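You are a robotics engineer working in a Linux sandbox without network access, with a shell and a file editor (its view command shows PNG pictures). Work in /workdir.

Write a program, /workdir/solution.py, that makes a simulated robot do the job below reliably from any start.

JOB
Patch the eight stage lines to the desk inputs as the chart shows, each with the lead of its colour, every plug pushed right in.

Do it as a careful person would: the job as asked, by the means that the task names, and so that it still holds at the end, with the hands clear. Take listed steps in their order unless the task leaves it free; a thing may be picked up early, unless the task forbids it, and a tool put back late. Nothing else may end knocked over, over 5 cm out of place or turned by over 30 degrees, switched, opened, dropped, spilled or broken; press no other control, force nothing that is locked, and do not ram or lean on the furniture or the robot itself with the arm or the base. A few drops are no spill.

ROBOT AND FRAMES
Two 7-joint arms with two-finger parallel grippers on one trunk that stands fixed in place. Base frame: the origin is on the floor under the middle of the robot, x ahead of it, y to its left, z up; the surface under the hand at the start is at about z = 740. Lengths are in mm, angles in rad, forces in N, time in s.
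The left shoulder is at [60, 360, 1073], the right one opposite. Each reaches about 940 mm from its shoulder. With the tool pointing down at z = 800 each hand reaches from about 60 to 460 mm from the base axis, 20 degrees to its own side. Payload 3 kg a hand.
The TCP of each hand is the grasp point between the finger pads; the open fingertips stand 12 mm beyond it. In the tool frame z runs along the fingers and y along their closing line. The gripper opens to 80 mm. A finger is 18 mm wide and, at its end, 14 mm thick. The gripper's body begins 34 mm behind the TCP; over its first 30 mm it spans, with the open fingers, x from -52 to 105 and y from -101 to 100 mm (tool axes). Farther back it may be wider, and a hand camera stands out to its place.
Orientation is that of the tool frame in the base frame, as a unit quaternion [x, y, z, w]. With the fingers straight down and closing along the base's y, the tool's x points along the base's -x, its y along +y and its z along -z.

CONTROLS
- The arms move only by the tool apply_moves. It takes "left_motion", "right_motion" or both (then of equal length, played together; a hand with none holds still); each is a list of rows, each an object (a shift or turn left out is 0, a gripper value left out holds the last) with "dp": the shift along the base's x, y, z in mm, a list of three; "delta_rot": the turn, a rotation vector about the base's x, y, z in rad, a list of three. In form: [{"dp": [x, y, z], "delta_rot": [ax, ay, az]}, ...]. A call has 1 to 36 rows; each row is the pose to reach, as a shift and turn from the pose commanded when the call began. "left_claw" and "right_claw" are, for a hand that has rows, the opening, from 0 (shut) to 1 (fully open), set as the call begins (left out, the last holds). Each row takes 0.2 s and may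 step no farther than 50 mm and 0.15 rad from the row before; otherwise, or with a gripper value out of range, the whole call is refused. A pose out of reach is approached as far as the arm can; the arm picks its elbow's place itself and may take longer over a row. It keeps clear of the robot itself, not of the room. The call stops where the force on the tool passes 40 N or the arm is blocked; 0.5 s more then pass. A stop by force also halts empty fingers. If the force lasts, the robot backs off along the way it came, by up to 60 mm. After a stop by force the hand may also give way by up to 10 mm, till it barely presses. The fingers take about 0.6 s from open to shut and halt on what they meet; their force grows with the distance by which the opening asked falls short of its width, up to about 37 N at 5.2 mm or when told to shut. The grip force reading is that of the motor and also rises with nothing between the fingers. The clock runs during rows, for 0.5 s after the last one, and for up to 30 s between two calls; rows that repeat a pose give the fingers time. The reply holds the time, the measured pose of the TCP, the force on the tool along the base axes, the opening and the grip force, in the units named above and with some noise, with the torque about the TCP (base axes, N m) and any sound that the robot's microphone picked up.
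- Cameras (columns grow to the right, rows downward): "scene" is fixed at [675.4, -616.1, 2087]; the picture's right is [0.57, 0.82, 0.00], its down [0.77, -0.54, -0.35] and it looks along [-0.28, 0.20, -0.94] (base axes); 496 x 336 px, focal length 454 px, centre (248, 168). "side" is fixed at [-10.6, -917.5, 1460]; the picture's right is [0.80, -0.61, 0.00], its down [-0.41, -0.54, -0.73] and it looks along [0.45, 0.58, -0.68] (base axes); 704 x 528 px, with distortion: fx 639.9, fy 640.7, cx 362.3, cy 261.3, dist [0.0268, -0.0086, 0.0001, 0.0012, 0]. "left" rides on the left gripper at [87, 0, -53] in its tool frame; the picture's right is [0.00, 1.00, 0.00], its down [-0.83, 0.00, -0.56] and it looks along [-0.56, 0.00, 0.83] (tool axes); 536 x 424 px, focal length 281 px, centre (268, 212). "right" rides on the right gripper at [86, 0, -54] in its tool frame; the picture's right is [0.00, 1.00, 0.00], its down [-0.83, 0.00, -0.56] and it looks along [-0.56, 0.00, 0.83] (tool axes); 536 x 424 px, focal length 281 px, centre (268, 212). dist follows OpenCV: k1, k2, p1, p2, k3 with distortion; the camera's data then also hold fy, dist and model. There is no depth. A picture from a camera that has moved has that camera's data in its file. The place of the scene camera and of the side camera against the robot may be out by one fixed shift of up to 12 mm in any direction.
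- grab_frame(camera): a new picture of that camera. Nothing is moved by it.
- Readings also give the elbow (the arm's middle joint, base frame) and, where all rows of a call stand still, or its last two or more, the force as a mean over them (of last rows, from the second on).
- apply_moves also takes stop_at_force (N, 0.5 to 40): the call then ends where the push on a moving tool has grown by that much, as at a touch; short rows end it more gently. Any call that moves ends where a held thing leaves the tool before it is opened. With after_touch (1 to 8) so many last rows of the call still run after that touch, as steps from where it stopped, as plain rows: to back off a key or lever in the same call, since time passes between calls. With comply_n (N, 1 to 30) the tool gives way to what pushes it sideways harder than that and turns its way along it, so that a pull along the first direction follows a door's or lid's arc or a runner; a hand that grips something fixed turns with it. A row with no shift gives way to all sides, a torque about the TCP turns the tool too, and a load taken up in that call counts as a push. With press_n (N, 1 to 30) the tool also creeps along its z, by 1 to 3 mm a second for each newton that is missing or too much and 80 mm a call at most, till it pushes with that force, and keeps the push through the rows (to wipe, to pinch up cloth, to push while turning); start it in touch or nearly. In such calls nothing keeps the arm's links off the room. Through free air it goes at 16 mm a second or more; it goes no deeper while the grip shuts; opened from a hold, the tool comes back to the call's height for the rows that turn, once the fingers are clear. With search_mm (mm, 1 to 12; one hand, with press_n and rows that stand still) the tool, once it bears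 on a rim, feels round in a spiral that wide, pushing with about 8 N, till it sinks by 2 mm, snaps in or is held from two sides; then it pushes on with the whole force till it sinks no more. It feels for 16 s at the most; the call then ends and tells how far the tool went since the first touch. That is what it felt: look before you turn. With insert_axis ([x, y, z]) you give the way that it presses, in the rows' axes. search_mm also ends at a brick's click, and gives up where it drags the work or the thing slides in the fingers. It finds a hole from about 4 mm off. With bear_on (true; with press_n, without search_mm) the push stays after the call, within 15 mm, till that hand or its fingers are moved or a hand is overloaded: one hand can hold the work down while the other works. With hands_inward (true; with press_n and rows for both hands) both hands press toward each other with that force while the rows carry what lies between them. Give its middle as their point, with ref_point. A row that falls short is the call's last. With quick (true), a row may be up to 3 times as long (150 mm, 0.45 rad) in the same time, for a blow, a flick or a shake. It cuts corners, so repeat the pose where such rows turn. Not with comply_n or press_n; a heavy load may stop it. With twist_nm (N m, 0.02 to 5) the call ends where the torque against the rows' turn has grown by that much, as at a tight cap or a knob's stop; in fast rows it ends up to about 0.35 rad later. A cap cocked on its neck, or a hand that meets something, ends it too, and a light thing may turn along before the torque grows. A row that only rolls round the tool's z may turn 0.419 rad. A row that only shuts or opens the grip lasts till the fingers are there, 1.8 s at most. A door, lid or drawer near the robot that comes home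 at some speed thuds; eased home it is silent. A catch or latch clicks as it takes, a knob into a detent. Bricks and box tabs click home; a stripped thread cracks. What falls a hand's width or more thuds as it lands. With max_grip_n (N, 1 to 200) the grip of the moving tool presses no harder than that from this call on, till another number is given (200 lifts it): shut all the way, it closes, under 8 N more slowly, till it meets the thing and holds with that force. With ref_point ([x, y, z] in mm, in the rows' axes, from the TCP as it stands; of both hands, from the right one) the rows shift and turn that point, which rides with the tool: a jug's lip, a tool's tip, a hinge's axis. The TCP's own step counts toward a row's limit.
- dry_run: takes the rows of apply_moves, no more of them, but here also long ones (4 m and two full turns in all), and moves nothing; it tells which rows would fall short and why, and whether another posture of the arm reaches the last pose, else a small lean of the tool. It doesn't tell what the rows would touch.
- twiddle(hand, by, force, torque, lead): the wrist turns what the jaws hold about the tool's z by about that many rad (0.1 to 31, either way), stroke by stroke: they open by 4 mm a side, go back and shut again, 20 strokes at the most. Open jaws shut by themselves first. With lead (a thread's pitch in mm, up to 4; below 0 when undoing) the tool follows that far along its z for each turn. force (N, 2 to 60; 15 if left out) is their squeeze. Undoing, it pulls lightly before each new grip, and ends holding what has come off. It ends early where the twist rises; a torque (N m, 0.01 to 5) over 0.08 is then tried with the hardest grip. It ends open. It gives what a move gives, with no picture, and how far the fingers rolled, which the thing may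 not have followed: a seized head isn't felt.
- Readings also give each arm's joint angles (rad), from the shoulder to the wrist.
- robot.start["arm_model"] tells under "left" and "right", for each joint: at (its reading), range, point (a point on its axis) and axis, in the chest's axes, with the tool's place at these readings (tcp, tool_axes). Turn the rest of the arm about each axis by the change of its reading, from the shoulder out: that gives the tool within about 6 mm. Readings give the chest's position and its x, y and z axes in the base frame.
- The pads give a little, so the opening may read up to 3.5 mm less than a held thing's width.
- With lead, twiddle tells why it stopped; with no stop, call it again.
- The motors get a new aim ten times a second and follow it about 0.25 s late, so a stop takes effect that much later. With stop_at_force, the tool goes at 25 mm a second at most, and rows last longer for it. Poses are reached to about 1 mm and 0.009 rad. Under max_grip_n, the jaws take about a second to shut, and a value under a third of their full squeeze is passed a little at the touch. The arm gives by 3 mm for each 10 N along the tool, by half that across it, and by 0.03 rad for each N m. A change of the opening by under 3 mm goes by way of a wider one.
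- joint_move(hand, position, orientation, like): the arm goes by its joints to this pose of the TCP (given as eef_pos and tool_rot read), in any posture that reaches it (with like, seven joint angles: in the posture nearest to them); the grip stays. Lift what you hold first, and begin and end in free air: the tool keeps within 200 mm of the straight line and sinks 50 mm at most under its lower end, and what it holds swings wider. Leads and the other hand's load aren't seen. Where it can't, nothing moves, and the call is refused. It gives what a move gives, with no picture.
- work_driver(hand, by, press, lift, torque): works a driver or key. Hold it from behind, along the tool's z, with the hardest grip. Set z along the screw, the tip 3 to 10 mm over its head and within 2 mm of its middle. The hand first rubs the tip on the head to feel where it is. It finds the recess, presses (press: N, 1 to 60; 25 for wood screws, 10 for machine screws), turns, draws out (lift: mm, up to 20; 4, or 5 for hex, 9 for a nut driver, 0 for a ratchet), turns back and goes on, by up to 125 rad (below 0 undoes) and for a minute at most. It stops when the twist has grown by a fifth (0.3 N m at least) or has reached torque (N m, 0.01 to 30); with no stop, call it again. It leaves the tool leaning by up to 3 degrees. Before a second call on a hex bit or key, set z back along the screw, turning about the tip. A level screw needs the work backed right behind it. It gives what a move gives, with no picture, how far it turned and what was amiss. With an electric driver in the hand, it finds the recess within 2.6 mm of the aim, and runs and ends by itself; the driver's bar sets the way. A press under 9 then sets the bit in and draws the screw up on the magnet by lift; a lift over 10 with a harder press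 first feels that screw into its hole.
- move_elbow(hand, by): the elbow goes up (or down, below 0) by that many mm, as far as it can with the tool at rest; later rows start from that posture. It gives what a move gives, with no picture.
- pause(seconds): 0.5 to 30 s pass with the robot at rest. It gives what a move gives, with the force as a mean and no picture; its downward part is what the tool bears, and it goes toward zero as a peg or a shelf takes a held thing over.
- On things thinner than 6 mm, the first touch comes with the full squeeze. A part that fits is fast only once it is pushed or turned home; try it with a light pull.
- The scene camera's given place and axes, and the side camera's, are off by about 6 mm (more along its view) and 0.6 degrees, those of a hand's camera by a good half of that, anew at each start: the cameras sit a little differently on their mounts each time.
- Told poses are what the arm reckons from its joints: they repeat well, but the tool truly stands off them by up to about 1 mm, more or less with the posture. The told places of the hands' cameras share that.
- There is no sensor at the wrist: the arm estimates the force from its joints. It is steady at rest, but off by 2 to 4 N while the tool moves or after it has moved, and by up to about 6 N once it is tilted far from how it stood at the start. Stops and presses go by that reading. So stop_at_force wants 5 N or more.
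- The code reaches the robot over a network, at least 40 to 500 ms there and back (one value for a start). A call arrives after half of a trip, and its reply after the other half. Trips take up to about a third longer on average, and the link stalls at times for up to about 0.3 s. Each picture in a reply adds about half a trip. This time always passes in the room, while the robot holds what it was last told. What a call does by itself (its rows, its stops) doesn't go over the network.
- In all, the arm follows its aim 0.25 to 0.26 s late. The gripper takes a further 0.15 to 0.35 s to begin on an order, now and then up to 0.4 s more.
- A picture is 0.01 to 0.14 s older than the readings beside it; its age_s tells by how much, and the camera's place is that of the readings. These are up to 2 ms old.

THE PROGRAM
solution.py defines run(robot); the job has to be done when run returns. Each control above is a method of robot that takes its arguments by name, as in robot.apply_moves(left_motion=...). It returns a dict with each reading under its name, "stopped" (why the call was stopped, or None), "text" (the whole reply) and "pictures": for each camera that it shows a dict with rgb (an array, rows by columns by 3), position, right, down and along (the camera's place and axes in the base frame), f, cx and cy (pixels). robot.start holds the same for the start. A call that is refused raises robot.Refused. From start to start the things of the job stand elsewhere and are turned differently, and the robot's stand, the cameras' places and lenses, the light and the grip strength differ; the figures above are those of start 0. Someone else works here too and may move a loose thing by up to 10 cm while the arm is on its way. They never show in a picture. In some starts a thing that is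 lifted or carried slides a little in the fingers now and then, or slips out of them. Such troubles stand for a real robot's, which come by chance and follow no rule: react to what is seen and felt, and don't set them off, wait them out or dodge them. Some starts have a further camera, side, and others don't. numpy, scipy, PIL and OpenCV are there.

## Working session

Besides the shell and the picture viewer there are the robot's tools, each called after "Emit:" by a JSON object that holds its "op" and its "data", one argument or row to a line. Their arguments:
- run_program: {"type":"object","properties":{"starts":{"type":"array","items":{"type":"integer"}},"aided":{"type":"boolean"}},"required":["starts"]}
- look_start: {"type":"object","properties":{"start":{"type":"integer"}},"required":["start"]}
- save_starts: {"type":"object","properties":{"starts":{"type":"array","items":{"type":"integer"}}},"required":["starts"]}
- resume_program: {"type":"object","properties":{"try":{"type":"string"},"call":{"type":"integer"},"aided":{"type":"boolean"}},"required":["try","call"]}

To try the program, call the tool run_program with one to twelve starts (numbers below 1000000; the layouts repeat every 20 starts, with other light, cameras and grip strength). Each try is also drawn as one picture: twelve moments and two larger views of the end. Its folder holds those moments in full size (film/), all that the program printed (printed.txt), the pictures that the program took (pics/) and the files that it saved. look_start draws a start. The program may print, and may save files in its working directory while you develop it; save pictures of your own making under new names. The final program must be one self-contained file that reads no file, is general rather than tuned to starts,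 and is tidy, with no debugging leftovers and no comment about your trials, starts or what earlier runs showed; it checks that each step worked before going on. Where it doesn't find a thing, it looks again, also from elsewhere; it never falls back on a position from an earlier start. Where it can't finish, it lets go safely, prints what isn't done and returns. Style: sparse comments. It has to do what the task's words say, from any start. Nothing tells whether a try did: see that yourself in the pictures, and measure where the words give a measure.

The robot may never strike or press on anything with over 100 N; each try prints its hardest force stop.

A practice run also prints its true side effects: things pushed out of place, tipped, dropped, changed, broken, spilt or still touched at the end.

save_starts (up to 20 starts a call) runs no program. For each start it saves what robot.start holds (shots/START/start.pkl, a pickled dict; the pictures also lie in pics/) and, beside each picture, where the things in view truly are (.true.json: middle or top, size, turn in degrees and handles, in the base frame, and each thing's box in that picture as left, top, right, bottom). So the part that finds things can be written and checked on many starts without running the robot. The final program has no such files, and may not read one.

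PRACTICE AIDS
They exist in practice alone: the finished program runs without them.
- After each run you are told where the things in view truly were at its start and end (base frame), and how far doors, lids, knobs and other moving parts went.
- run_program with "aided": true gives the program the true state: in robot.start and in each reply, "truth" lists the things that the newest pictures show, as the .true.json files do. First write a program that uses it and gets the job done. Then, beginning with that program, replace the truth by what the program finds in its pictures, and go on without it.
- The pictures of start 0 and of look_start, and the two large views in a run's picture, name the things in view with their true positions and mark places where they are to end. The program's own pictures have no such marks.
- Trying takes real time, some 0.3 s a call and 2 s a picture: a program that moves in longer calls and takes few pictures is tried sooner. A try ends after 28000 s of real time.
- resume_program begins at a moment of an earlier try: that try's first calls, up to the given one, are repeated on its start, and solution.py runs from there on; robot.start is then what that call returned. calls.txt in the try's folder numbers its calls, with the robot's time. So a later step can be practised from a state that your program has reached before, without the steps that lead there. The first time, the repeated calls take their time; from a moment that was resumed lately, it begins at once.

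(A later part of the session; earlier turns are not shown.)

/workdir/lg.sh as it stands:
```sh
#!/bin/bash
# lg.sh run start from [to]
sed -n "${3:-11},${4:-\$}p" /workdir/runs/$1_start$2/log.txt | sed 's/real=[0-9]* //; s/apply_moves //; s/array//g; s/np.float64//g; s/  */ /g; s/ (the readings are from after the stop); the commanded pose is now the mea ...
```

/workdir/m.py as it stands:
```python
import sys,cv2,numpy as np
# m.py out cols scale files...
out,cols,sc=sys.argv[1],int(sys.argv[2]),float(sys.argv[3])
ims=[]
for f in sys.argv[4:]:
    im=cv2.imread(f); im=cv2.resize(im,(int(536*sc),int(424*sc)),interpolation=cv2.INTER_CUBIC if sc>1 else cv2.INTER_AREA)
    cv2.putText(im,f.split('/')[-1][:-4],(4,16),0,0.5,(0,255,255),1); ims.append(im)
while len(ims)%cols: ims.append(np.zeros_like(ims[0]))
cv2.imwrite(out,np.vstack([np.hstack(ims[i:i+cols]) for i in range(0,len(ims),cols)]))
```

```bash
cd /workdir && for s in 0 3; do echo "=== $s"; ./lg.sh 011 $s | grep -v '#' | cut -c1-260; done
```

```text
=== 0
===== yellow
n001_lead [('yellow', ([-156., 235., -42.]), 'hd', -90, 'sl', 2, 0.63), ('yellow', ([-119., 235., -41.]), 'hd', -89, 'sl', 9, 0.63)]
n002_pick [('yellow', ([-118., 235., -43.]), 'hd', -91, 'sl', 4, 0.6)]
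grip 0.6 [-118. 240.7 -36. ] [-90.7 0. 0. 0. 26. ] 2
n003_TROUBLE [] no plug between the fingers
n004_lead [('yellow', ([-156., 235., -42.]), 'hd', -91, 'sl', 7, 0.64), ('yellow', ([-119., 235., -41.]), 'hd', -89, 'sl', 4, 0.63)]
n005_pick [('yellow', ([-118., 234., -41.]), 'hd', -90, 'sl', 0, 0.6)]
grip 0.6 [-117.8 240.4 -36. ] [-90. 0. 0. 0. 26.] 2
hanging
laid
n006_held [('yellow', '', 'hd', 0, 'sl', -87, 0.6)] [ 3.2 -0.5 58.7] -3.4
entered 11.2
pushed True [ 1.1 0.4 30.8] [-4.8, 0.4, 20.4]
first in
n008_partner [('yellow', ([-123., 182., -41.]), 'hd', 124, 'sl', 10, 0.66)]
n009_pick [('yellow', ([-122., 182., -36.]), 'hd', 125, 'sl', 8, 0.59)]
grip 0.0 [-119. 177.4 -31.4] [124.9 0. 0. 0. 42. ] 0
n010_held [('yellow', '', 'hd', 0, 'sl', -84, 0.41)] [ 6.1 -1.1 59.5] -6.0
entered 9.4
pushed True [ 4.5 -1.6 28.3] [-5.0, -4.6, 20.8]
second in
===== white
n012_lead [('white', ([-78., 234., -40.]), 'hd', -89, 'sl', 3, 0.64), ('white', ([-40., 234., -41.]), 'hd', -90, 'sl', 3, 0.62)]
n013_pick [('white', ([-40., 234., -42.]), 'hd', -90, 'sl', 0, 0.61)]
grip 0.6 [-39.7 240.2 -36. ] [-89.9 0. 0. 0. 26. ] 2
hanging
laid
n014_held [('white', '', 'hd', 0, 'sl', -87, 0.62)] [ 3.4 -1. 58.4] -3.2
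entered 11.4
pushed True [ 1.3 -0.1 30.4] [-6.9, 1.1, 26.6]
first in
n016_partner [('white', ([-134., 33., -26.]), 'hd', 106, 'sl', 22, 0.63)]
n017_pick [('white', ([-134., 37., -42.]), 'hd', 109, 'sl', 1, 0.6)]
grip 6.2 [-132.3 31.7 -36. ] [108.5 0. 0. 0. 42. ] 0
n018_TROUBLE [] the arm did not get there
n019_partner [('white', ([-134., 34., -26.]), 'hd', 107, 'sl', 23, 0.63), ('white', ([ 107., -149., -26.]), 'hd', -125, 'sl', 21, 0.52)]
n020_pick [('white', ([-134., 38., -42.]), 'hd', 109, 'sl', 1, 0.6)]
grip 6.0 [-131.5 32.8 -36. ] [109.5 0. 0. 0. 42. ] 0
n021_TROUBLE [] the arm did not get there
n022_partner [('white', ([-133., 33., -26.]), 'hd', 108, 'sl', 22, 0.63)]
n023_pick [('white', ([-133., 38., -42.]), 'hd', 109, 'sl', 1, 0.6)]
grip 5.9 [-130.9 32.1 -36. ] [109.4 0. 0. 0. 42. ] 0
n024_held [('white', '', 'hd', 0, 'sl', -89, 0.59)] [ 1.7 -0.9 65.7] -0.6
entered 11.5
pushed True [-1.3 -1.3 31.9] [-2.7, 5.9, 16.5]
second in
===== blue
n026_lead [('blue', ([116., 235., -41.]), 'hd', -88, 'sl', 1, 0.57), ('blue', ([ 78., 234., -41.]), 'hd', -89, 'sl', -3, 0.57)]
n027_pick [('blue', ([ 78., 235., -41.]), 'hd', -90, 'sl', 1, 0.55)]
grip 0.6 [ 78.1 240.5 -36. ] [-90.1 0. 0. 0. 26. ] 2
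hanging
laid
n028_held [('blue', '', 'hd', 0, 'sl', -87, 0.48)] [ 1.9 -1.5 61.4] -2.8
entered 3.2
n029_held [('blue', '', 'hd', 0, 'sl', -89, 0.47)] [ 3.2 -0.3 58.4] -1.2
entered 11.6
pushed True [ 1.4 0.2 29. ] [-6.8, 2.0, 28.4]
first in
n031_partner [('blue', ([-129., -16., -41.]), 'hd', 99, 'sl', 0, 0.59)]
n032_pick [('blue', ([-129., -16., -40.]), 'hd', 98, 'sl', 8, 0.53)]
grip 6.8 [-128.4 -22. -35.5] [ 82.6 0. 0. -15. 46. ] 0
n033_held [('blue', '', 'hd', 0, 'sl', -85, 0.42)] [ 4.4 -1.5 58.9] -4.7
entered 10.7
pushed True [ 2.8 -1.6 29.7] [-2.7, 0.8, 22.5]
second in
===== grey
n035_lead [('grey', ([ 38., -235., -40.]), 'hd', 88, 'sl', 8, 0.55), ('grey', ([ -0., -235., -41.]), 'hd', 89, 'sl', 6, 0.53)]
n036_pick [('grey', ([ -0., -235., -40.]), 'hd', 89, 'sl', 0, 0.47)]
grip 0.6 [ -0.3 -240.7 -36. ] [89.3 0. 0. 0. 26. ] 1
hanging
laid
n037_held [('grey', '', 'hd', 0, 'sl', -88, 0.35)] [ 2.3 -1.6 59.9] -1.8
entered 11.1
pushed True [ 0.8 -0.8 30. ] [-6.7, 0.9, 31.4]
first in
n039_partner [('grey', ([ 30., -188., -41.]), 'hd', -18, 'sl', 1, 0.63), ('grey', ([116., -75., -42.]), 'hd', -83, 'sl', -10, 0.6), ('grey', ([-185., 37., -43.]), 'hd', 113, 'sl', 12, 0.58), ('grey', ([ 97., -112., -26.]), 'hd', -39, 'sl', 21, 0.52)]
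n040_pick []
n041_TROUBLE [] the plug is not where it was seen
n042_partner [('grey', ([ 30., -189., -40.]), 'hd', -17, 'sl', 1, 0.65), ('grey', ([-184., 36., -42.]), 'hd', 112, 'sl', 10, 0.59), ('grey', ([117., -78., -41.]), 'hd', 104, 'sl', -1, 0.58)]
n043_pick []
n044_TROUBLE [] the plug is not where it was seen
n045_partner [('grey', ([ 30., -189., -41.]), 'hd', -17, 'sl', 1, 0.65), ('grey', ([115., -75., -41.]), 'hd', -83, 'sl', -2, 0.59), ('grey', ([-184., 37., -39.]), 'hd', 113, 'sl', 14, 0.58)]
n046_pick []
n047_TROUBLE [] the plug is not where it was seen
n048_partner [('grey', ([ 31., -189., -41.]), 'hd', -16, 'sl', 1, 0.66), ('grey', ([116., -74., -41.]), 'hd', -79, 'sl', -8, 0.59), ('grey', ([-184., 36., -42.]), 'hd', 113, 'sl', 14, 0.59)]
n049_pick []
n050_TROUBLE [] the plug is not where it was seen
n051_partner [('grey', ([ 31., -189., -41.]), 'hd', -16, 'sl', 1, 0.65), ('grey', ([115., -75., -41.]), 'hd', -82, 'sl', 0, 0.58), ('grey', ([-184., 37., -42.]), 'hd', 112, 'sl', 9, 0.57)]
n052_pick []
n053_TROUBLE [] the plug is not where it was seen
n054_end []
n055_end []
n056_end []
n057_end []
=== 3
===== yellow
n001_lead [('yellow', ([-157., 235., -41.]), 'hd', -90, 'sl', 4, 0.66), ('yellow', ([-119., 236., -40.]), 'hd', -90, 'sl', 2, 0.65)]
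n002_pick [('yellow', ([-118., 235., -42.]), 'hd', -90, 'sl', 4, 0.61)]
grip 0.6 [-118. 241.4 -36. ] [-89.8 0. 0. 0. 26. ] 2
hanging
laid
n003_held [('yellow', '', 'hd', 0, 'sl', -86, 0.51)] [ 3. 1.8 60.3] -3.5
entered 11.2
pushed True [ 1.4 1.4 30.8] [-1.1, 0.9, 18.0]
first in
n005_partner [('yellow', ([-185., 79., -41.]), 'hd', 118, 'sl', 9, 0.64)]
n006_pick [('yellow', ([-185., 79., -42.]), 'hd', 118, 'sl', 13, 0.62)]
grip 0.0 [-182.3 73.8 -36. ] [118.2 0. 0. 0. 42. ] 0
n007_held [('yellow', '', 'hd', 0, 'sl', -88, 0.69)] [ 2.1 0.8 63.4] -2.0
entered 11.7
pushed True [ 0.7 -0.5 31.7] [-6.1, 0.9, 14.5]
second in
===== white
n009_lead [('white', ([-40., 235., -40.]), 'hd', -89, 'sl', 3, 0.64), ('white', ([-78., 235., -41.]), 'hd', -91, 'sl', 5, 0.64)]
n010_pick [('white', ([-40., 235., -42.]), 'hd', -90, 'sl', 1, 0.62)]
grip 0.6 [-40. 240.6 -36. ] [-89.5 0. 0. 0. 26. ] 2
hanging
laid
n011_held [('white', '', 'hd', 0, 'sl', -88, 0.58)] [ 2.3 1. 59.3] -2.2
entered 11.3
pushed True [ 0.7 0.3 30.7] [-0.8, 2.1, 22.6]
first in
n013_partner [('white', ([-116., 54., -26.]), 'hd', 105, 'sl', 23, 0.64)]
n014_pick [('white', ([-115., 58., -38.]), 'hd', 106, 'sl', 8, 0.61)]
grip 1.5 [-113.7 52. -33.1] [106. 0. -7. 0. 21.] 0
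n015_held [('white', '', 'hd', 0, 'sl', -87, 0.64)] [ 3. 1.2 59.4] -2.6
entered 2.8
n016_held [('white', '', 'hd', 0, 'sl', -89, 0.56)] [ 4.9 1.5 56.8] -1.1
entered -1.5
n017_held [('white', '', 'hd', 0, 'sl', -88, 0.57)] [ 3.9 1.4 58.4] -2.3
entered 10.8
pushed True [ 2. 0.2 30. ] [-8.9, -4.0, 18.6]
second in
===== blue
n019_lead [('blue', ([116., 234., -41.]), 'hd', -91, 'sl', -2, 0.59), ('blue', ([ 78., 235., -41.]), 'hd', -90, 'sl', 1, 0.58)]
n020_pick [('blue', ([ 78., 235., -41.]), 'hd', -90, 'sl', 0, 0.55)]
grip 0.6 [ 77.9 240.7 -36. ] [-90. 0. 0. 0. 26.] 2
hanging
laid
n021_held [('blue', '', 'hd', 0, 'sl', -87, 0.52)] [ 2.8 0.6 57.4] -2.8
entered 11.4
pushed True [ 1.2 0.5 29.8] [-4.9, 3.8, 23.1]
first in
n023_partner [('blue', ([-137., 65., -40.]), 'hd', 111, 'sl', 5, 0.57)]
n024_pick [('blue', ([-137., 65., -39.]), 'hd', 111, 'sl', 5, 0.53)]
grip 0.0 [-134.9 59.2 -34.3] [110.5 0. 0. 0. 42. ] 0
n025_held [('blue', '', 'hd', 0, 'sl', -88, 0.62)] [ 1.6 1.1 62.9] -1.9
entered 11.4
pushed True [ 0.2 0.1 31.4] [-4.7, 0.8, 11.4]
second in
===== grey
n027_lead [('grey', ([ -0., -235., -40.]), 'hd', 89, 'sl', 10, 0.56), ('grey', ([ 38., -235., -40.]), 'hd', 88, 'sl', 7, 0.53)]
n028_pick [('grey', ([ -0., -235., -40.]), 'hd', 90, 'sl', -1, 0.49)]
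grip 0.6 [ -0.3 -240.8 -36. ] [90.2 0. 0. 0. 26. ] 1
hanging
laid
n029_held [('grey', '', 'hd', 0, 'sl', -88, 0.42)] [ 2.5 1. 59.6] -2.4
entered 11.2
pushed True [ 0.5 0.9 31.5] [-1.9, -1.1, 16.1]
first in
n031_partner [('grey', ([ 96., -61., -40.]), 'hd', -74, 'sl', 0, 0.62), ('grey', ([119., -37., -41.]), 'hd', 71, 'sl', 6, 0.56), ('grey', ([-186., 57., -40.]), 'hd', 126, 'sl', 1, 0.54)]
n032_pick []
n033_TROUBLE [] the plug is not where it was seen
n034_partner [('grey', ([ 96., -60., -40.]), 'hd', -74, 'sl', 0, 0.61), ('grey', ([-187., 57., -41.]), 'hd', 126, 'sl', 2, 0.55)]
n035_pick []
n036_TROUBLE [] the plug is not where it was seen
n037_partner [('grey', ([ 96., -61., -40.]), 'hd', -74, 'sl', 0, 0.61), ('grey', ([-187., 57., -40.]), 'hd', 126, 'sl', 4, 0.54)]
n038_pick []
n039_TROUBLE [] the plug is not where it was seen
n040_partner [('grey', ([ 96., -61., -41.]), 'hd', -74, 'sl', -1, 0.61), ('grey', ([117., -37., -38.]), 'hd', 75, 'sl', 4, 0.57), ('grey', ([-187., 57., -40.]), 'hd', 127, 'sl', 2, 0.54)]
n041_pick []
n042_TROUBLE [] the plug is not where it was seen
n043_partner [('grey', ([ 96., -60., -40.]), 'hd', -74, 'sl', -1, 0.61), ('grey', ([119., -37., -39.]), 'hd', 78, 'sl', 6, 0.56), ('grey', ([-186., 57., -40.]), 'hd', 127, 'sl', 5, 0.55)]
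n044_pick []
n045_TROUBLE [] the plug is not where it was seen
n046_end []
n047_end []
n048_end []
n049_end []
```

```bash
cd /workdir && for s in 16 13; do echo "=== $s"; ./lg.sh 011 $s | grep -v '#' | cut -c1-260; done
```

```text
=== 16
===== yellow
n001_lead [('yellow', ([-117., 235., -40.]), 'hd', -89, 'sl', 4, 0.66), ('yellow', ([-156., 235., -41.]), 'hd', -89, 'sl', 2, 0.65)]
n002_pick [('yellow', ([-118., 234., -42.]), 'hd', -90, 'sl', -1, 0.63)]
grip 0.6 [-117.7 240.5 -36. ] [-89.5 0. 0. 0. 26. ] 2
hanging
laid
n003_held [('yellow', '', 'hd', 0, 'sl', -89, 0.79)] [ 1.2 -1.2 63.6] -0.6
entered 12.3
pushed True [-2.2 -0.1 31.6] [1.8, -0.1, 11.5]
first in
n005_partner [('yellow', ([-178., 73., -27.]), 'hd', 126, 'sl', 24, 0.69)]
n006_pick [('yellow', ([-178., 71., -36.]), 'hd', 126, 'sl', 28, 0.6)]
grip 1.8 [-175. 66.7 -29.6] [141.1 0. 7. 15. 46. ] 0
n007_held [('yellow', '', 'hd', 0, 'sl', -88, 0.72)] [ 2.5 -1.1 71.6] -1.5
n008_TROUBLE [] the plug does not stand right in the fingers
n009_partner [('yellow', ([-105., -17., -41.]), 'hd', 104, 'sl', 4, 0.7)]
n010_pick [('yellow', ([-105., -15., -39.]), 'hd', 103, 'sl', 10, 0.6)]
n011_TROUBLE [] the plug lies where the hand cannot grip it
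hanging
laid
n012_held [('yellow', '', 'hd', -180, 'sl', -89, 0.47)] [-0.6 -1.8 57.1] 0.7
entered 11.1
pushed True [-0.4 -0.3 29.7] [-6.5, 0.4, 20.3]
first in
n014_partner [('yellow', ([-128., 109., -40.]), 'hd', 74, 'sl', 0, 0.68)]
n015_pick [('yellow', ([-128., 109., -41.]), 'hd', 74, 'sl', 0, 0.62)]
grip 1.7 [-131. 103.8 -33.1] [74.4 0. -7. 0. 21. ] 0
n016_held [('yellow', '', 'hd', 0, 'sl', -89, 0.75)] [ 2. -1.2 70.2] -1.0
n017_TROUBLE [] the plug does not stand right in the fingers
n018_partner [('yellow', ([-114., -30., -41.]), 'hd', 98, 'sl', 1, 0.7)]
n019_pick [('yellow', ([-115., -27., -38.]), 'hd', 99, 'sl', 7, 0.64)]
grip 3.4 [-114.6 -34.1 -31.6] [ 99.6 -12. -7. 0. 21. ] 0
n020_held [('yellow', '', 'hd', 0, 'sl', -87, 0.71)] [ 3. -1.1 65.7] -3.0
entered 11.5
pushed True [ 2.1 -1.2 31.5] [-0.3, 0.6, 17.3]
second in
===== white
n022_lead [('white', ([-39., 235., -41.]), 'hd', -89, 'sl', 2, 0.68), ('white', ([-78., 234., -41.]), 'hd', -91, 'sl', 3, 0.67)]
n023_pick [('white', ([-40., 235., -41.]), 'hd', -90, 'sl', -1, 0.65)]
grip 0.6 [-39.7 240.6 -36. ] [-89.7 0. 0. 0. 26. ] 2
hanging
laid
n024_held [('white', '', 'hd', 0, 'sl', -88, 0.72)] [ 2.2 -1.2 62.4] -1.6
entered 11.6
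pushed True [-1.2 -0.2 32. ] [0.2, 2.0, 13.3]
first in
n026_partner [('white', ([-179., -28., -27.]), 'hd', 119, 'sl', 23, 0.7)]
n027_pick [('white', ([-181., -28., -41.]), 'hd', 117, 'sl', 16, 0.66)]
grip 1.8 [-177.5 -32.6 -31.6] [132.6 0. 7. 15. 46. ] 0
n028_TROUBLE [] the arm did not get there
n029_partner [('white', ([-124., -43., -26.]), 'hd', 133, 'sl', 23, 0.67), ('white', ([-127., -178., -40.]), 'hd', 161, 'sl', 9, 0.6), ('white', ([ -86., -155., -41.]), 'hd', -31, 'sl', 5, 0.56), ('white', ([-137., -30., -9.]), 'hd', -27, 'sl', 47, 0.54)]
n030_pick [('white', ([-127., -38., 2.]), 'hd', 133, 'sl', 24, 0.57)]
grip 0.3 [-123.4 -42.2 8.7] [132.9 5. 0. 0. 42. ] 2
n031_held [('white', '', 'hd', 0, 'sl', -85, -0.01)] [ 3. -0.6 40. ] -4.8
n032_TROUBLE [] the plug does not stand right in the fingers
n033_partner [('white', ([-118., -35., -40.]), 'hd', 104, 'sl', 7, 0.67), ('white', ([-124., -19., -9.]), 'hd', -88, 'sl', 44, 0.58)]
n034_pick [('white', ([-118., -35., -43.]), 'hd', 102, 'sl', 1, 0.44)]
grip 8.7 [-117.7 -43.6 -31.8] [102.4 -12. -7. 0. 21. ] 0
n035_TROUBLE [] the arm did not get there
n036_partner [('white', ([-119., -35., -40.]), 'hd', 103, 'sl', 11, 0.67), ('white', ([-125., -19., -25.]), 'hd', -61, 'sl', 23, 0.53)]
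n037_pick [('white', ([-123., -30., 1.]), 'hd', 99, 'sl', 23, 0.56), ('white', ([-118., -35., -44.]), 'hd', 103, 'sl', 1, 0.44)]
grip 0.7 [-122.6 -35.7 7.7] [99.4 0. -7. 0. 42. ] 0
n038_TROUBLE [] the hand met something above the plug
n039_TROUBLE [] no plug between the fingers
===== blue
n040_lead [('blue', ([ 78., 235., -41.]), 'hd', -90, 'sl', 0, 0.63), ('blue', ([116., 234., -41.]), 'hd', -90, 'sl', 1, 0.62)]
n041_pick [('blue', ([ 78., 235., -41.]), 'hd', -90, 'sl', 5, 0.58)]
grip 0.6 [ 78. 240.9 -36. ] [-89.6 0. 0. 0. 26. ] 2
hanging
laid
n042_TROUBLE [] the arm did not get there
n043_lead [('blue', ([-135., -28., -40.]), 'hd', -82, 'sl', 0, 0.52)]
n044_pick []
n045_TROUBLE [] the plug is not where it was seen
n046_lead [('blue', ([-180., 103., -41.]), 'hd', 65, 'sl', 4, 0.63), ('blue', ([-117., 27., -40.]), 'hd', 23, 'sl', 0, 0.61)]
n047_pick [('blue', ([-122., 18., 2.]), 'hd', 23, 'sl', 21, 0.52)]
grip 0.0 [-127. 15.4 8.3] [23.2 0. 0. 0. 42. ] 0
hanging
laid
n048_held [('blue', '', 'hd', 0, 'sl', -88, -0.03)] [ 1.4 -1. 43.2] -2.5
n049_TROUBLE [] the plug does not stand right in the fingers
n050_lead [('blue', ([-180., 48., -41.]), 'hd', 73, 'sl', 4, 0.59), ('blue', ([-122., -39., -40.]), 'hd', 54, 'sl', 7, 0.57)]
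n051_pick []
n052_TROUBLE [] the plug is not where it was seen
n053_lead [('blue', ([-180., 49., -40.]), 'hd', 74, 'sl', 4, 0.6), ('blue', ([-120., -22., -40.]), 'hd', 52, 'sl', 5, 0.6)]
n054_pick [('blue', ([-124., -16., 11.]), 'hd', 48, 'sl', 35, 0.44)]
grip 0.0 [-127.6 -19.7 18.9] [48.6 0. 0. 0. 42. ] 1
hanging
laid
n055_held [('blue', '', 'hd', 0, 'sl', -88, -0.09)] [ 3.4 1.7 67.6] -2.4
n056_TROUBLE [] the plug does not stand right in the fingers
===== grey
n057_lead [('grey', ([ -0., -234., -41.]), 'hd', 91, 'sl', 5, 0.6), ('grey', ([-144., -30., -40.]), 'hd', -118, 'sl', 6, 0.59)]
n058_pick [('grey', ([ -0., -235., -41.]), 'hd', 90, 'sl', -1, 0.52)]
grip 0.6 [ -0.1 -240.5 -36. ] [90.5 0. 0. 0. 26. ] 2
hanging
laid
n059_held [('grey', '', 'hd', 0, 'sl', -85, 0.02)] [ 7.1 1.5 75.3] -4.9
n060_TROUBLE [] the plug does not stand right in the fingers
n061_lead [('grey', ([-130., 56., -40.]), 'hd', 43, 'sl', 6, 0.59), ('grey', ([-197., 70., -41.]), 'hd', 89, 'sl', 1, 0.58)]
n062_pick []
n063_TROUBLE [] the plug is not where it was seen
n064_lead [('grey', ([-174., -121., -41.]), 'hd', 165, 'sl', 2, 0.58), ('grey', ([-198., 74., -41.]), 'hd', 91, 'sl', 9, 0.57)]
n065_pick []
n066_TROUBLE [] the plug is not where it was seen
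n067_lead [('grey', ([-217., -78., -40.]), 'hd', -74, 'sl', 1, 0.57), ('grey', ([-173., -107., -41.]), 'hd', 160, 'sl', 0, 0.54)]
n068_pick []
n069_TROUBLE [] the plug is not where it was seen
n070_lead [('grey', ([-211., -40., -41.]), 'hd', 52, 'sl', 3, 0.53), ('grey', ([-183., -142., -40.]), 'hd', 120, 'sl', 5, 0.5)]
n071_pick []
n072_TROUBLE [] the plug is not where it was seen
n073_end []
n074_end []
n075_end []
n076_end []
=== 13
===== yellow
n001_lead [('yellow', ([-156., 235., -41.]), 'hd', -91, 'sl', 3, 0.68), ('yellow', ([-117., 235., -41.]), 'hd', -88, 'sl', 4, 0.67)]
n002_pick [('yellow', ([-117., 234., -40.]), 'hd', -90, 'sl', 0, 0.63)]
grip 0.6 [-117.1 240.1 -36. ] [-90.1 0. 0. 0. 26. ] 2
hanging
laid
n003_held [('yellow', '', 'hd', 0, 'sl', -88, 0.77)] [ 1.8 0.5 59.8] -2.4
entered 11.6
pushed True [ 0.9 -0.3 30.9] [0.4, -1.0, 18.2]
first in
n005_partner [('yellow', ([-133., 169., -40.]), 'hd', 79, 'sl', 4, 0.67)]
n006_pick [('yellow', ([-133., 170., -42.]), 'hd', 81, 'sl', 0, 0.63)]
grip 1.4 [-134.2 164.7 -35.3] [95.5 5. 0. 15. 46. ] 1
n007_held [('yellow', '', 'hd', 0, 'sl', -88, 0.81)] [ 2.3 0.5 64.4] -1.7
entered 11.4
pushed True [ 0.4 -0.2 32.1] [-2.9, 0.3, 9.9]
second in
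===== white
n009_lead [('white', ([-77., 234., -41.]), 'hd', -90, 'sl', 2, 0.69), ('white', ([-40., 234., -40.]), 'hd', -90, 'sl', 0, 0.68)]
n010_pick [('white', ([-39., 234., -41.]), 'hd', -90, 'sl', -1, 0.66)]
grip 0.6 [-39.5 240.1 -36. ] [-89.9 0. 0. 0. 26. ] 2
hanging
laid
n011_held [('white', '', 'hd', 0, 'sl', -87, 0.68)] [ 3.7 0.6 60.8] -3.2
entered 10.9
pushed True [ 1.5 -0.4 29.7] [-2.4, -2.2, 20.0]
first in
n013_partner [('white', ([-178., -53., -27.]), 'hd', 126, 'sl', 23, 0.72)]
n014_pick [('white', ([-180., -55., -41.]), 'hd', 125, 'sl', 17, 0.7)]
grip 0.3 [-177. -59.4 -35.3] [125. 5. 0. 0. 42.] 0
n015_held [('white', '', 'hd', 0, 'sl', -88, 0.68)] [ 2.4 0.5 60.4] -1.9
entered 11.4
pushed True [ 1. -0.2 32. ] [-3.9, -0.3, 12.7]
second in
===== blue
n017_lead [('blue', ([117., 234., -41.]), 'hd', -87, 'sl', 3, 0.64), ('blue', ([ 79., 234., -41.]), 'hd', -89, 'sl', 0, 0.63)]
n018_pick [('blue', ([ 79., 234., -41.]), 'hd', -90, 'sl', -1, 0.6)]
grip 0.6 [ 78.5 240.2 -36. ] [-89.9 0. 0. 0. 26. ] 2
hanging
laid
n019_held [('blue', '', 'hd', 0, 'sl', -89, 0.77)] [ 1.7 0.6 69. ] -0.9
entered 12.0
pushed True [-1. -0.5 32.2] [1.7, 1.3, 15.1]
first in
n021_partner [('blue', ([-137., -3., -40.]), 'hd', 108, 'sl', 5, 0.63)]
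n022_pick [('blue', ([-137., -4., -38.]), 'hd', 108, 'sl', 12, 0.59)]
grip 0.0 [-135.6 -9.2 -33. ] [107.5 0. 0. 0. 42. ] 0
n023_held [('blue', '', 'hd', 0, 'sl', -88, 0.72)] [ 2.1 0.5 63.7] -1.6
entered 11.6
pushed True [ 0.9 -0.3 31.7] [-2.5, 0.4, 12.0]
second in
===== grey
n025_lead [('grey', ([ 0., -234., -40.]), 'hd', 91, 'sl', 5, 0.59)]
n026_pick [('grey', ([ 0., -234., -40.]), 'hd', 90, 'sl', 1, 0.53)]
grip 0.6 [ 0.1 -240.1 -36. ] [90. 0. 0. 0. 26.] 2
hanging
laid
n027_held [('grey', '', 'hd', 0, 'sl', -89, 0.65)] [ 1.6 0.5 64.3] -0.9
entered 11.6
pushed True [-0.9 -0.5 31.8] [1.2, 2.9, 15.9]
first in
n029_partner [('grey', ([ 88., -67., -25.]), 'hd', 72, 'sl', 20, 0.65), ('grey', ([-142., 106., -40.]), 'hd', 96, 'sl', 1, 0.59), ('grey', ([-222., 82., -10.]), 'hd', -92, 'sl', 41, 0.48)]
n030_pick []
n031_TROUBLE [] the plug is not where it was seen
n032_partner [('grey', ([ 88., -67., -25.]), 'hd', 74, 'sl', 19, 0.65), ('grey', ([ 98., -59., -40.]), 'hd', -71, 'sl', 8, 0.6), ('grey', ([-142., 107., -40.]), 'hd', 96, 'sl', 1, 0.6), ('grey', ([ 90., -78., -9.]), 'hd', 36, 'sl', 46, 0.57)]
n033_pick []
n034_TROUBLE [] the plug is not where it was seen
n035_partner [('grey', ([ 88., -67., -25.]), 'hd', 74, 'sl', 20, 0.67), ('grey', ([ 98., -59., -40.]), 'hd', -71, 'sl', 8, 0.62), ('grey', ([-142., 106., -40.]), 'hd', 97, 'sl', 1, 0.6), ('grey', ([ 91., -79., -9.]), 'hd', 37, 'sl', 46, 0.58)]
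n036_pick []
n037_TROUBLE [] the plug is not where it was seen
n038_partner [('grey', ([ 89., -67., -25.]), 'hd', 74, 'sl', 19, 0.64), ('grey', ([-142., 107., -40.]), 'hd', 96, 'sl', 2, 0.59), ('grey', ([ 91., -79., -9.]), 'hd', 38, 'sl', 46, 0.56)]
n039_pick []
n040_TROUBLE [] the plug is not where it was seen
n041_partner [('grey', ([ 88., -67., -25.]), 'hd', 74, 'sl', 20, 0.68), ('grey', ([ 96., -59., -40.]), 'hd', -71, 'sl', 0, 0.63), ('grey', ([-142., 106., -40.]), 'hd', 96, 'sl', 1, 0.59), ('grey', ([ 91., -79., -9.]), 'hd', 37, 'sl', 46, 0.56)]
n042_pick []
n043_TROUBLE [] the plug is not where it was seen
n044_end []
n045_end []
n046_end []
n047_end []
```

```bash
cd /workdir && for s in 0 16; do echo "=== $s"; grep -n -i "stopped\|stop" runs/011_start$s/log.txt | cut -c1-420; done; python3 m.py tmp/o.png 3 1 runs/011_start0/n0{54,55,56,57}_end.jpg runs/011_start0/n039_partner.jpg runs/011_start0/n017_pick.jpg
```

```text
=== 0
20:    #25 apply_moves t=46.7 real=60 rows=1 p=[-118.3  239.8  -35.4] F=[-0.4, 0.2, 0.9] w=17.2 q=[-1.5, -0.5, 2.5, 2.6, 1.1, 0.4, 1.6] stopped in row 1 (right hand): the force on the tool passed its limit at 40 N (the readings are from after the stop); the commanded pose is now the measured one
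112:    #105 apply_moves t=203.4 real=406 rows=19 p=[-130.    32.7  -33.9] F=[-0.6, 0.2, 0.0] w=13.3 q=[0.2, 0.3, 0.3, 2.9, 1.0, -0.1, -2.4] stopped in row 1 (right hand): the force on the tool passed its limit at 40 N (the readings are from after the stop); the commanded pose is now the measured one
125:    #117 apply_moves t=234.1 real=439 rows=1 p=[-130.8   32.7  -34.5] F=[-0.3, 0.7, -0.1] w=46.1 q=[0.2, 0.2, 0.1, 3.0, 0.2, -0.1, -1.8] stopped in row 1 (right hand): the force on the tool passed its limit at 40 N (the readings are from after the stop); the commanded pose is now the measured one
127:    #119 apply_moves t=240.0 real=448 rows=19 p=[-130.2   32.1  -34.8] F=[-1.2, 1.9, 1.1] w=13.1 q=[0.2, 0.2, 0.1, 3.0, 0.2, -0.1, -1.8] stopped in row 1 (right hand): the force on the tool passed its limit at 40 N (the readings are from after the stop); the commanded pose is now the measured one
140:    #131 apply_moves t=270.1 real=478 rows=1 p=[-130.7   31.9  -34.3] F=[-2.0, 0.9, 0.3] w=42.5 q=[0.2, 0.2, 0.1, 3.0, 0.2, -0.1, -1.8] stopped in row 1 (right hand): the force on the tool passed its limit at 40 N (the readings are from after the stop); the commanded pose is now the measured one
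177:    #164 apply_moves t=345.1 real=657 rows=1 p=[-29.3 -82.8  58.2] F=[-1.0, 0.1, 0.4] w=12.8 q=[1.6, 0.5, -1.5, 2.8, 1.1, 0.6, -0.8] stopped in row 1 (right hand): the force on the tool changed by as much as was asked; the commanded pose now lies on the row's line, as far along as the tool got
=== 16
164:    #156 apply_moves t=294.5 real=621 rows=16 p=[-30.9 -80.4 128.2] F=[-2.6, 0.5, -2.5] w=12.5 q=[0.1, -0.1, -0.3, 2.6, -0.0, 0.7, -1.0] stopped in row 10 (right hand): the force on the tool passed its limit at 40 N (the readings are from after the stop); the commanded pose is now the measured one
193:    #184 apply_moves t=347.5 real=731 rows=3 p=[-119.9  -55.5   14.8] F=[-2.5, -2.9, 3.8] w=21.4 q=[0.5, 0.1, -0.6, 2.8, 0.9, 0.3, -2.8] stopped in row 3 (right hand): the force on the tool passed its limit at 97 N (the readings are from after the stop); the commanded pose is now the measured one
204:    #194 apply_moves t=365.5 real=752 rows=1 p=[-123.6  -35.2   15. ] F=[0.6, 0.4, 15.1] w=41.3 q=[0.4, 0.1, -0.3, 2.9, 1.0, 0.0, -2.6] stopped in row 1 (right hand): the force on the tool changed by as much as was asked; the commanded pose now lies on the row's line, as far along as the tool got
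206:    #196 apply_moves t=367.9 real=757 rows=4 p=[-122.1  -38.2   10.9] F=[-6.5, 8.7, 17.3] w=37.4 q=[0.6, 0.1, -0.7, 2.9, 0.3, 0.2, -2.0] stopped in row 1 (right hand): the force on the tool passed its limit at 88 N (the readings are from after the stop); the commanded pose is now the measured one
228:    #214 apply_moves t=404.9 real=805 rows=7 p=[-130.2  -45.1   27.8] F=[0.4, 0.6, 3.6] w=13.1 q=[0.3, 0.3, -0.4, 2.5, 0.0, 1.1, -0.1] stopped in row 7 (right hand): the force on the tool passed its limit at 40 N (the readings are from after the stop); the commanded pose is now the measured one
247:    #232 apply_moves t=435.8 real=850 rows=1 p=[-125.5   15.2   10.9] F=[-1.9, -0.7, 3.6] w=41.9 q=[0.8, 0.1, -0.6, 2.9, 0.3, 0.2, -0.6] stopped in row 1 (right hand): the force on the tool changed by as much as was asked; the commanded pose now lies on the row's line, as far along as the tool got
```

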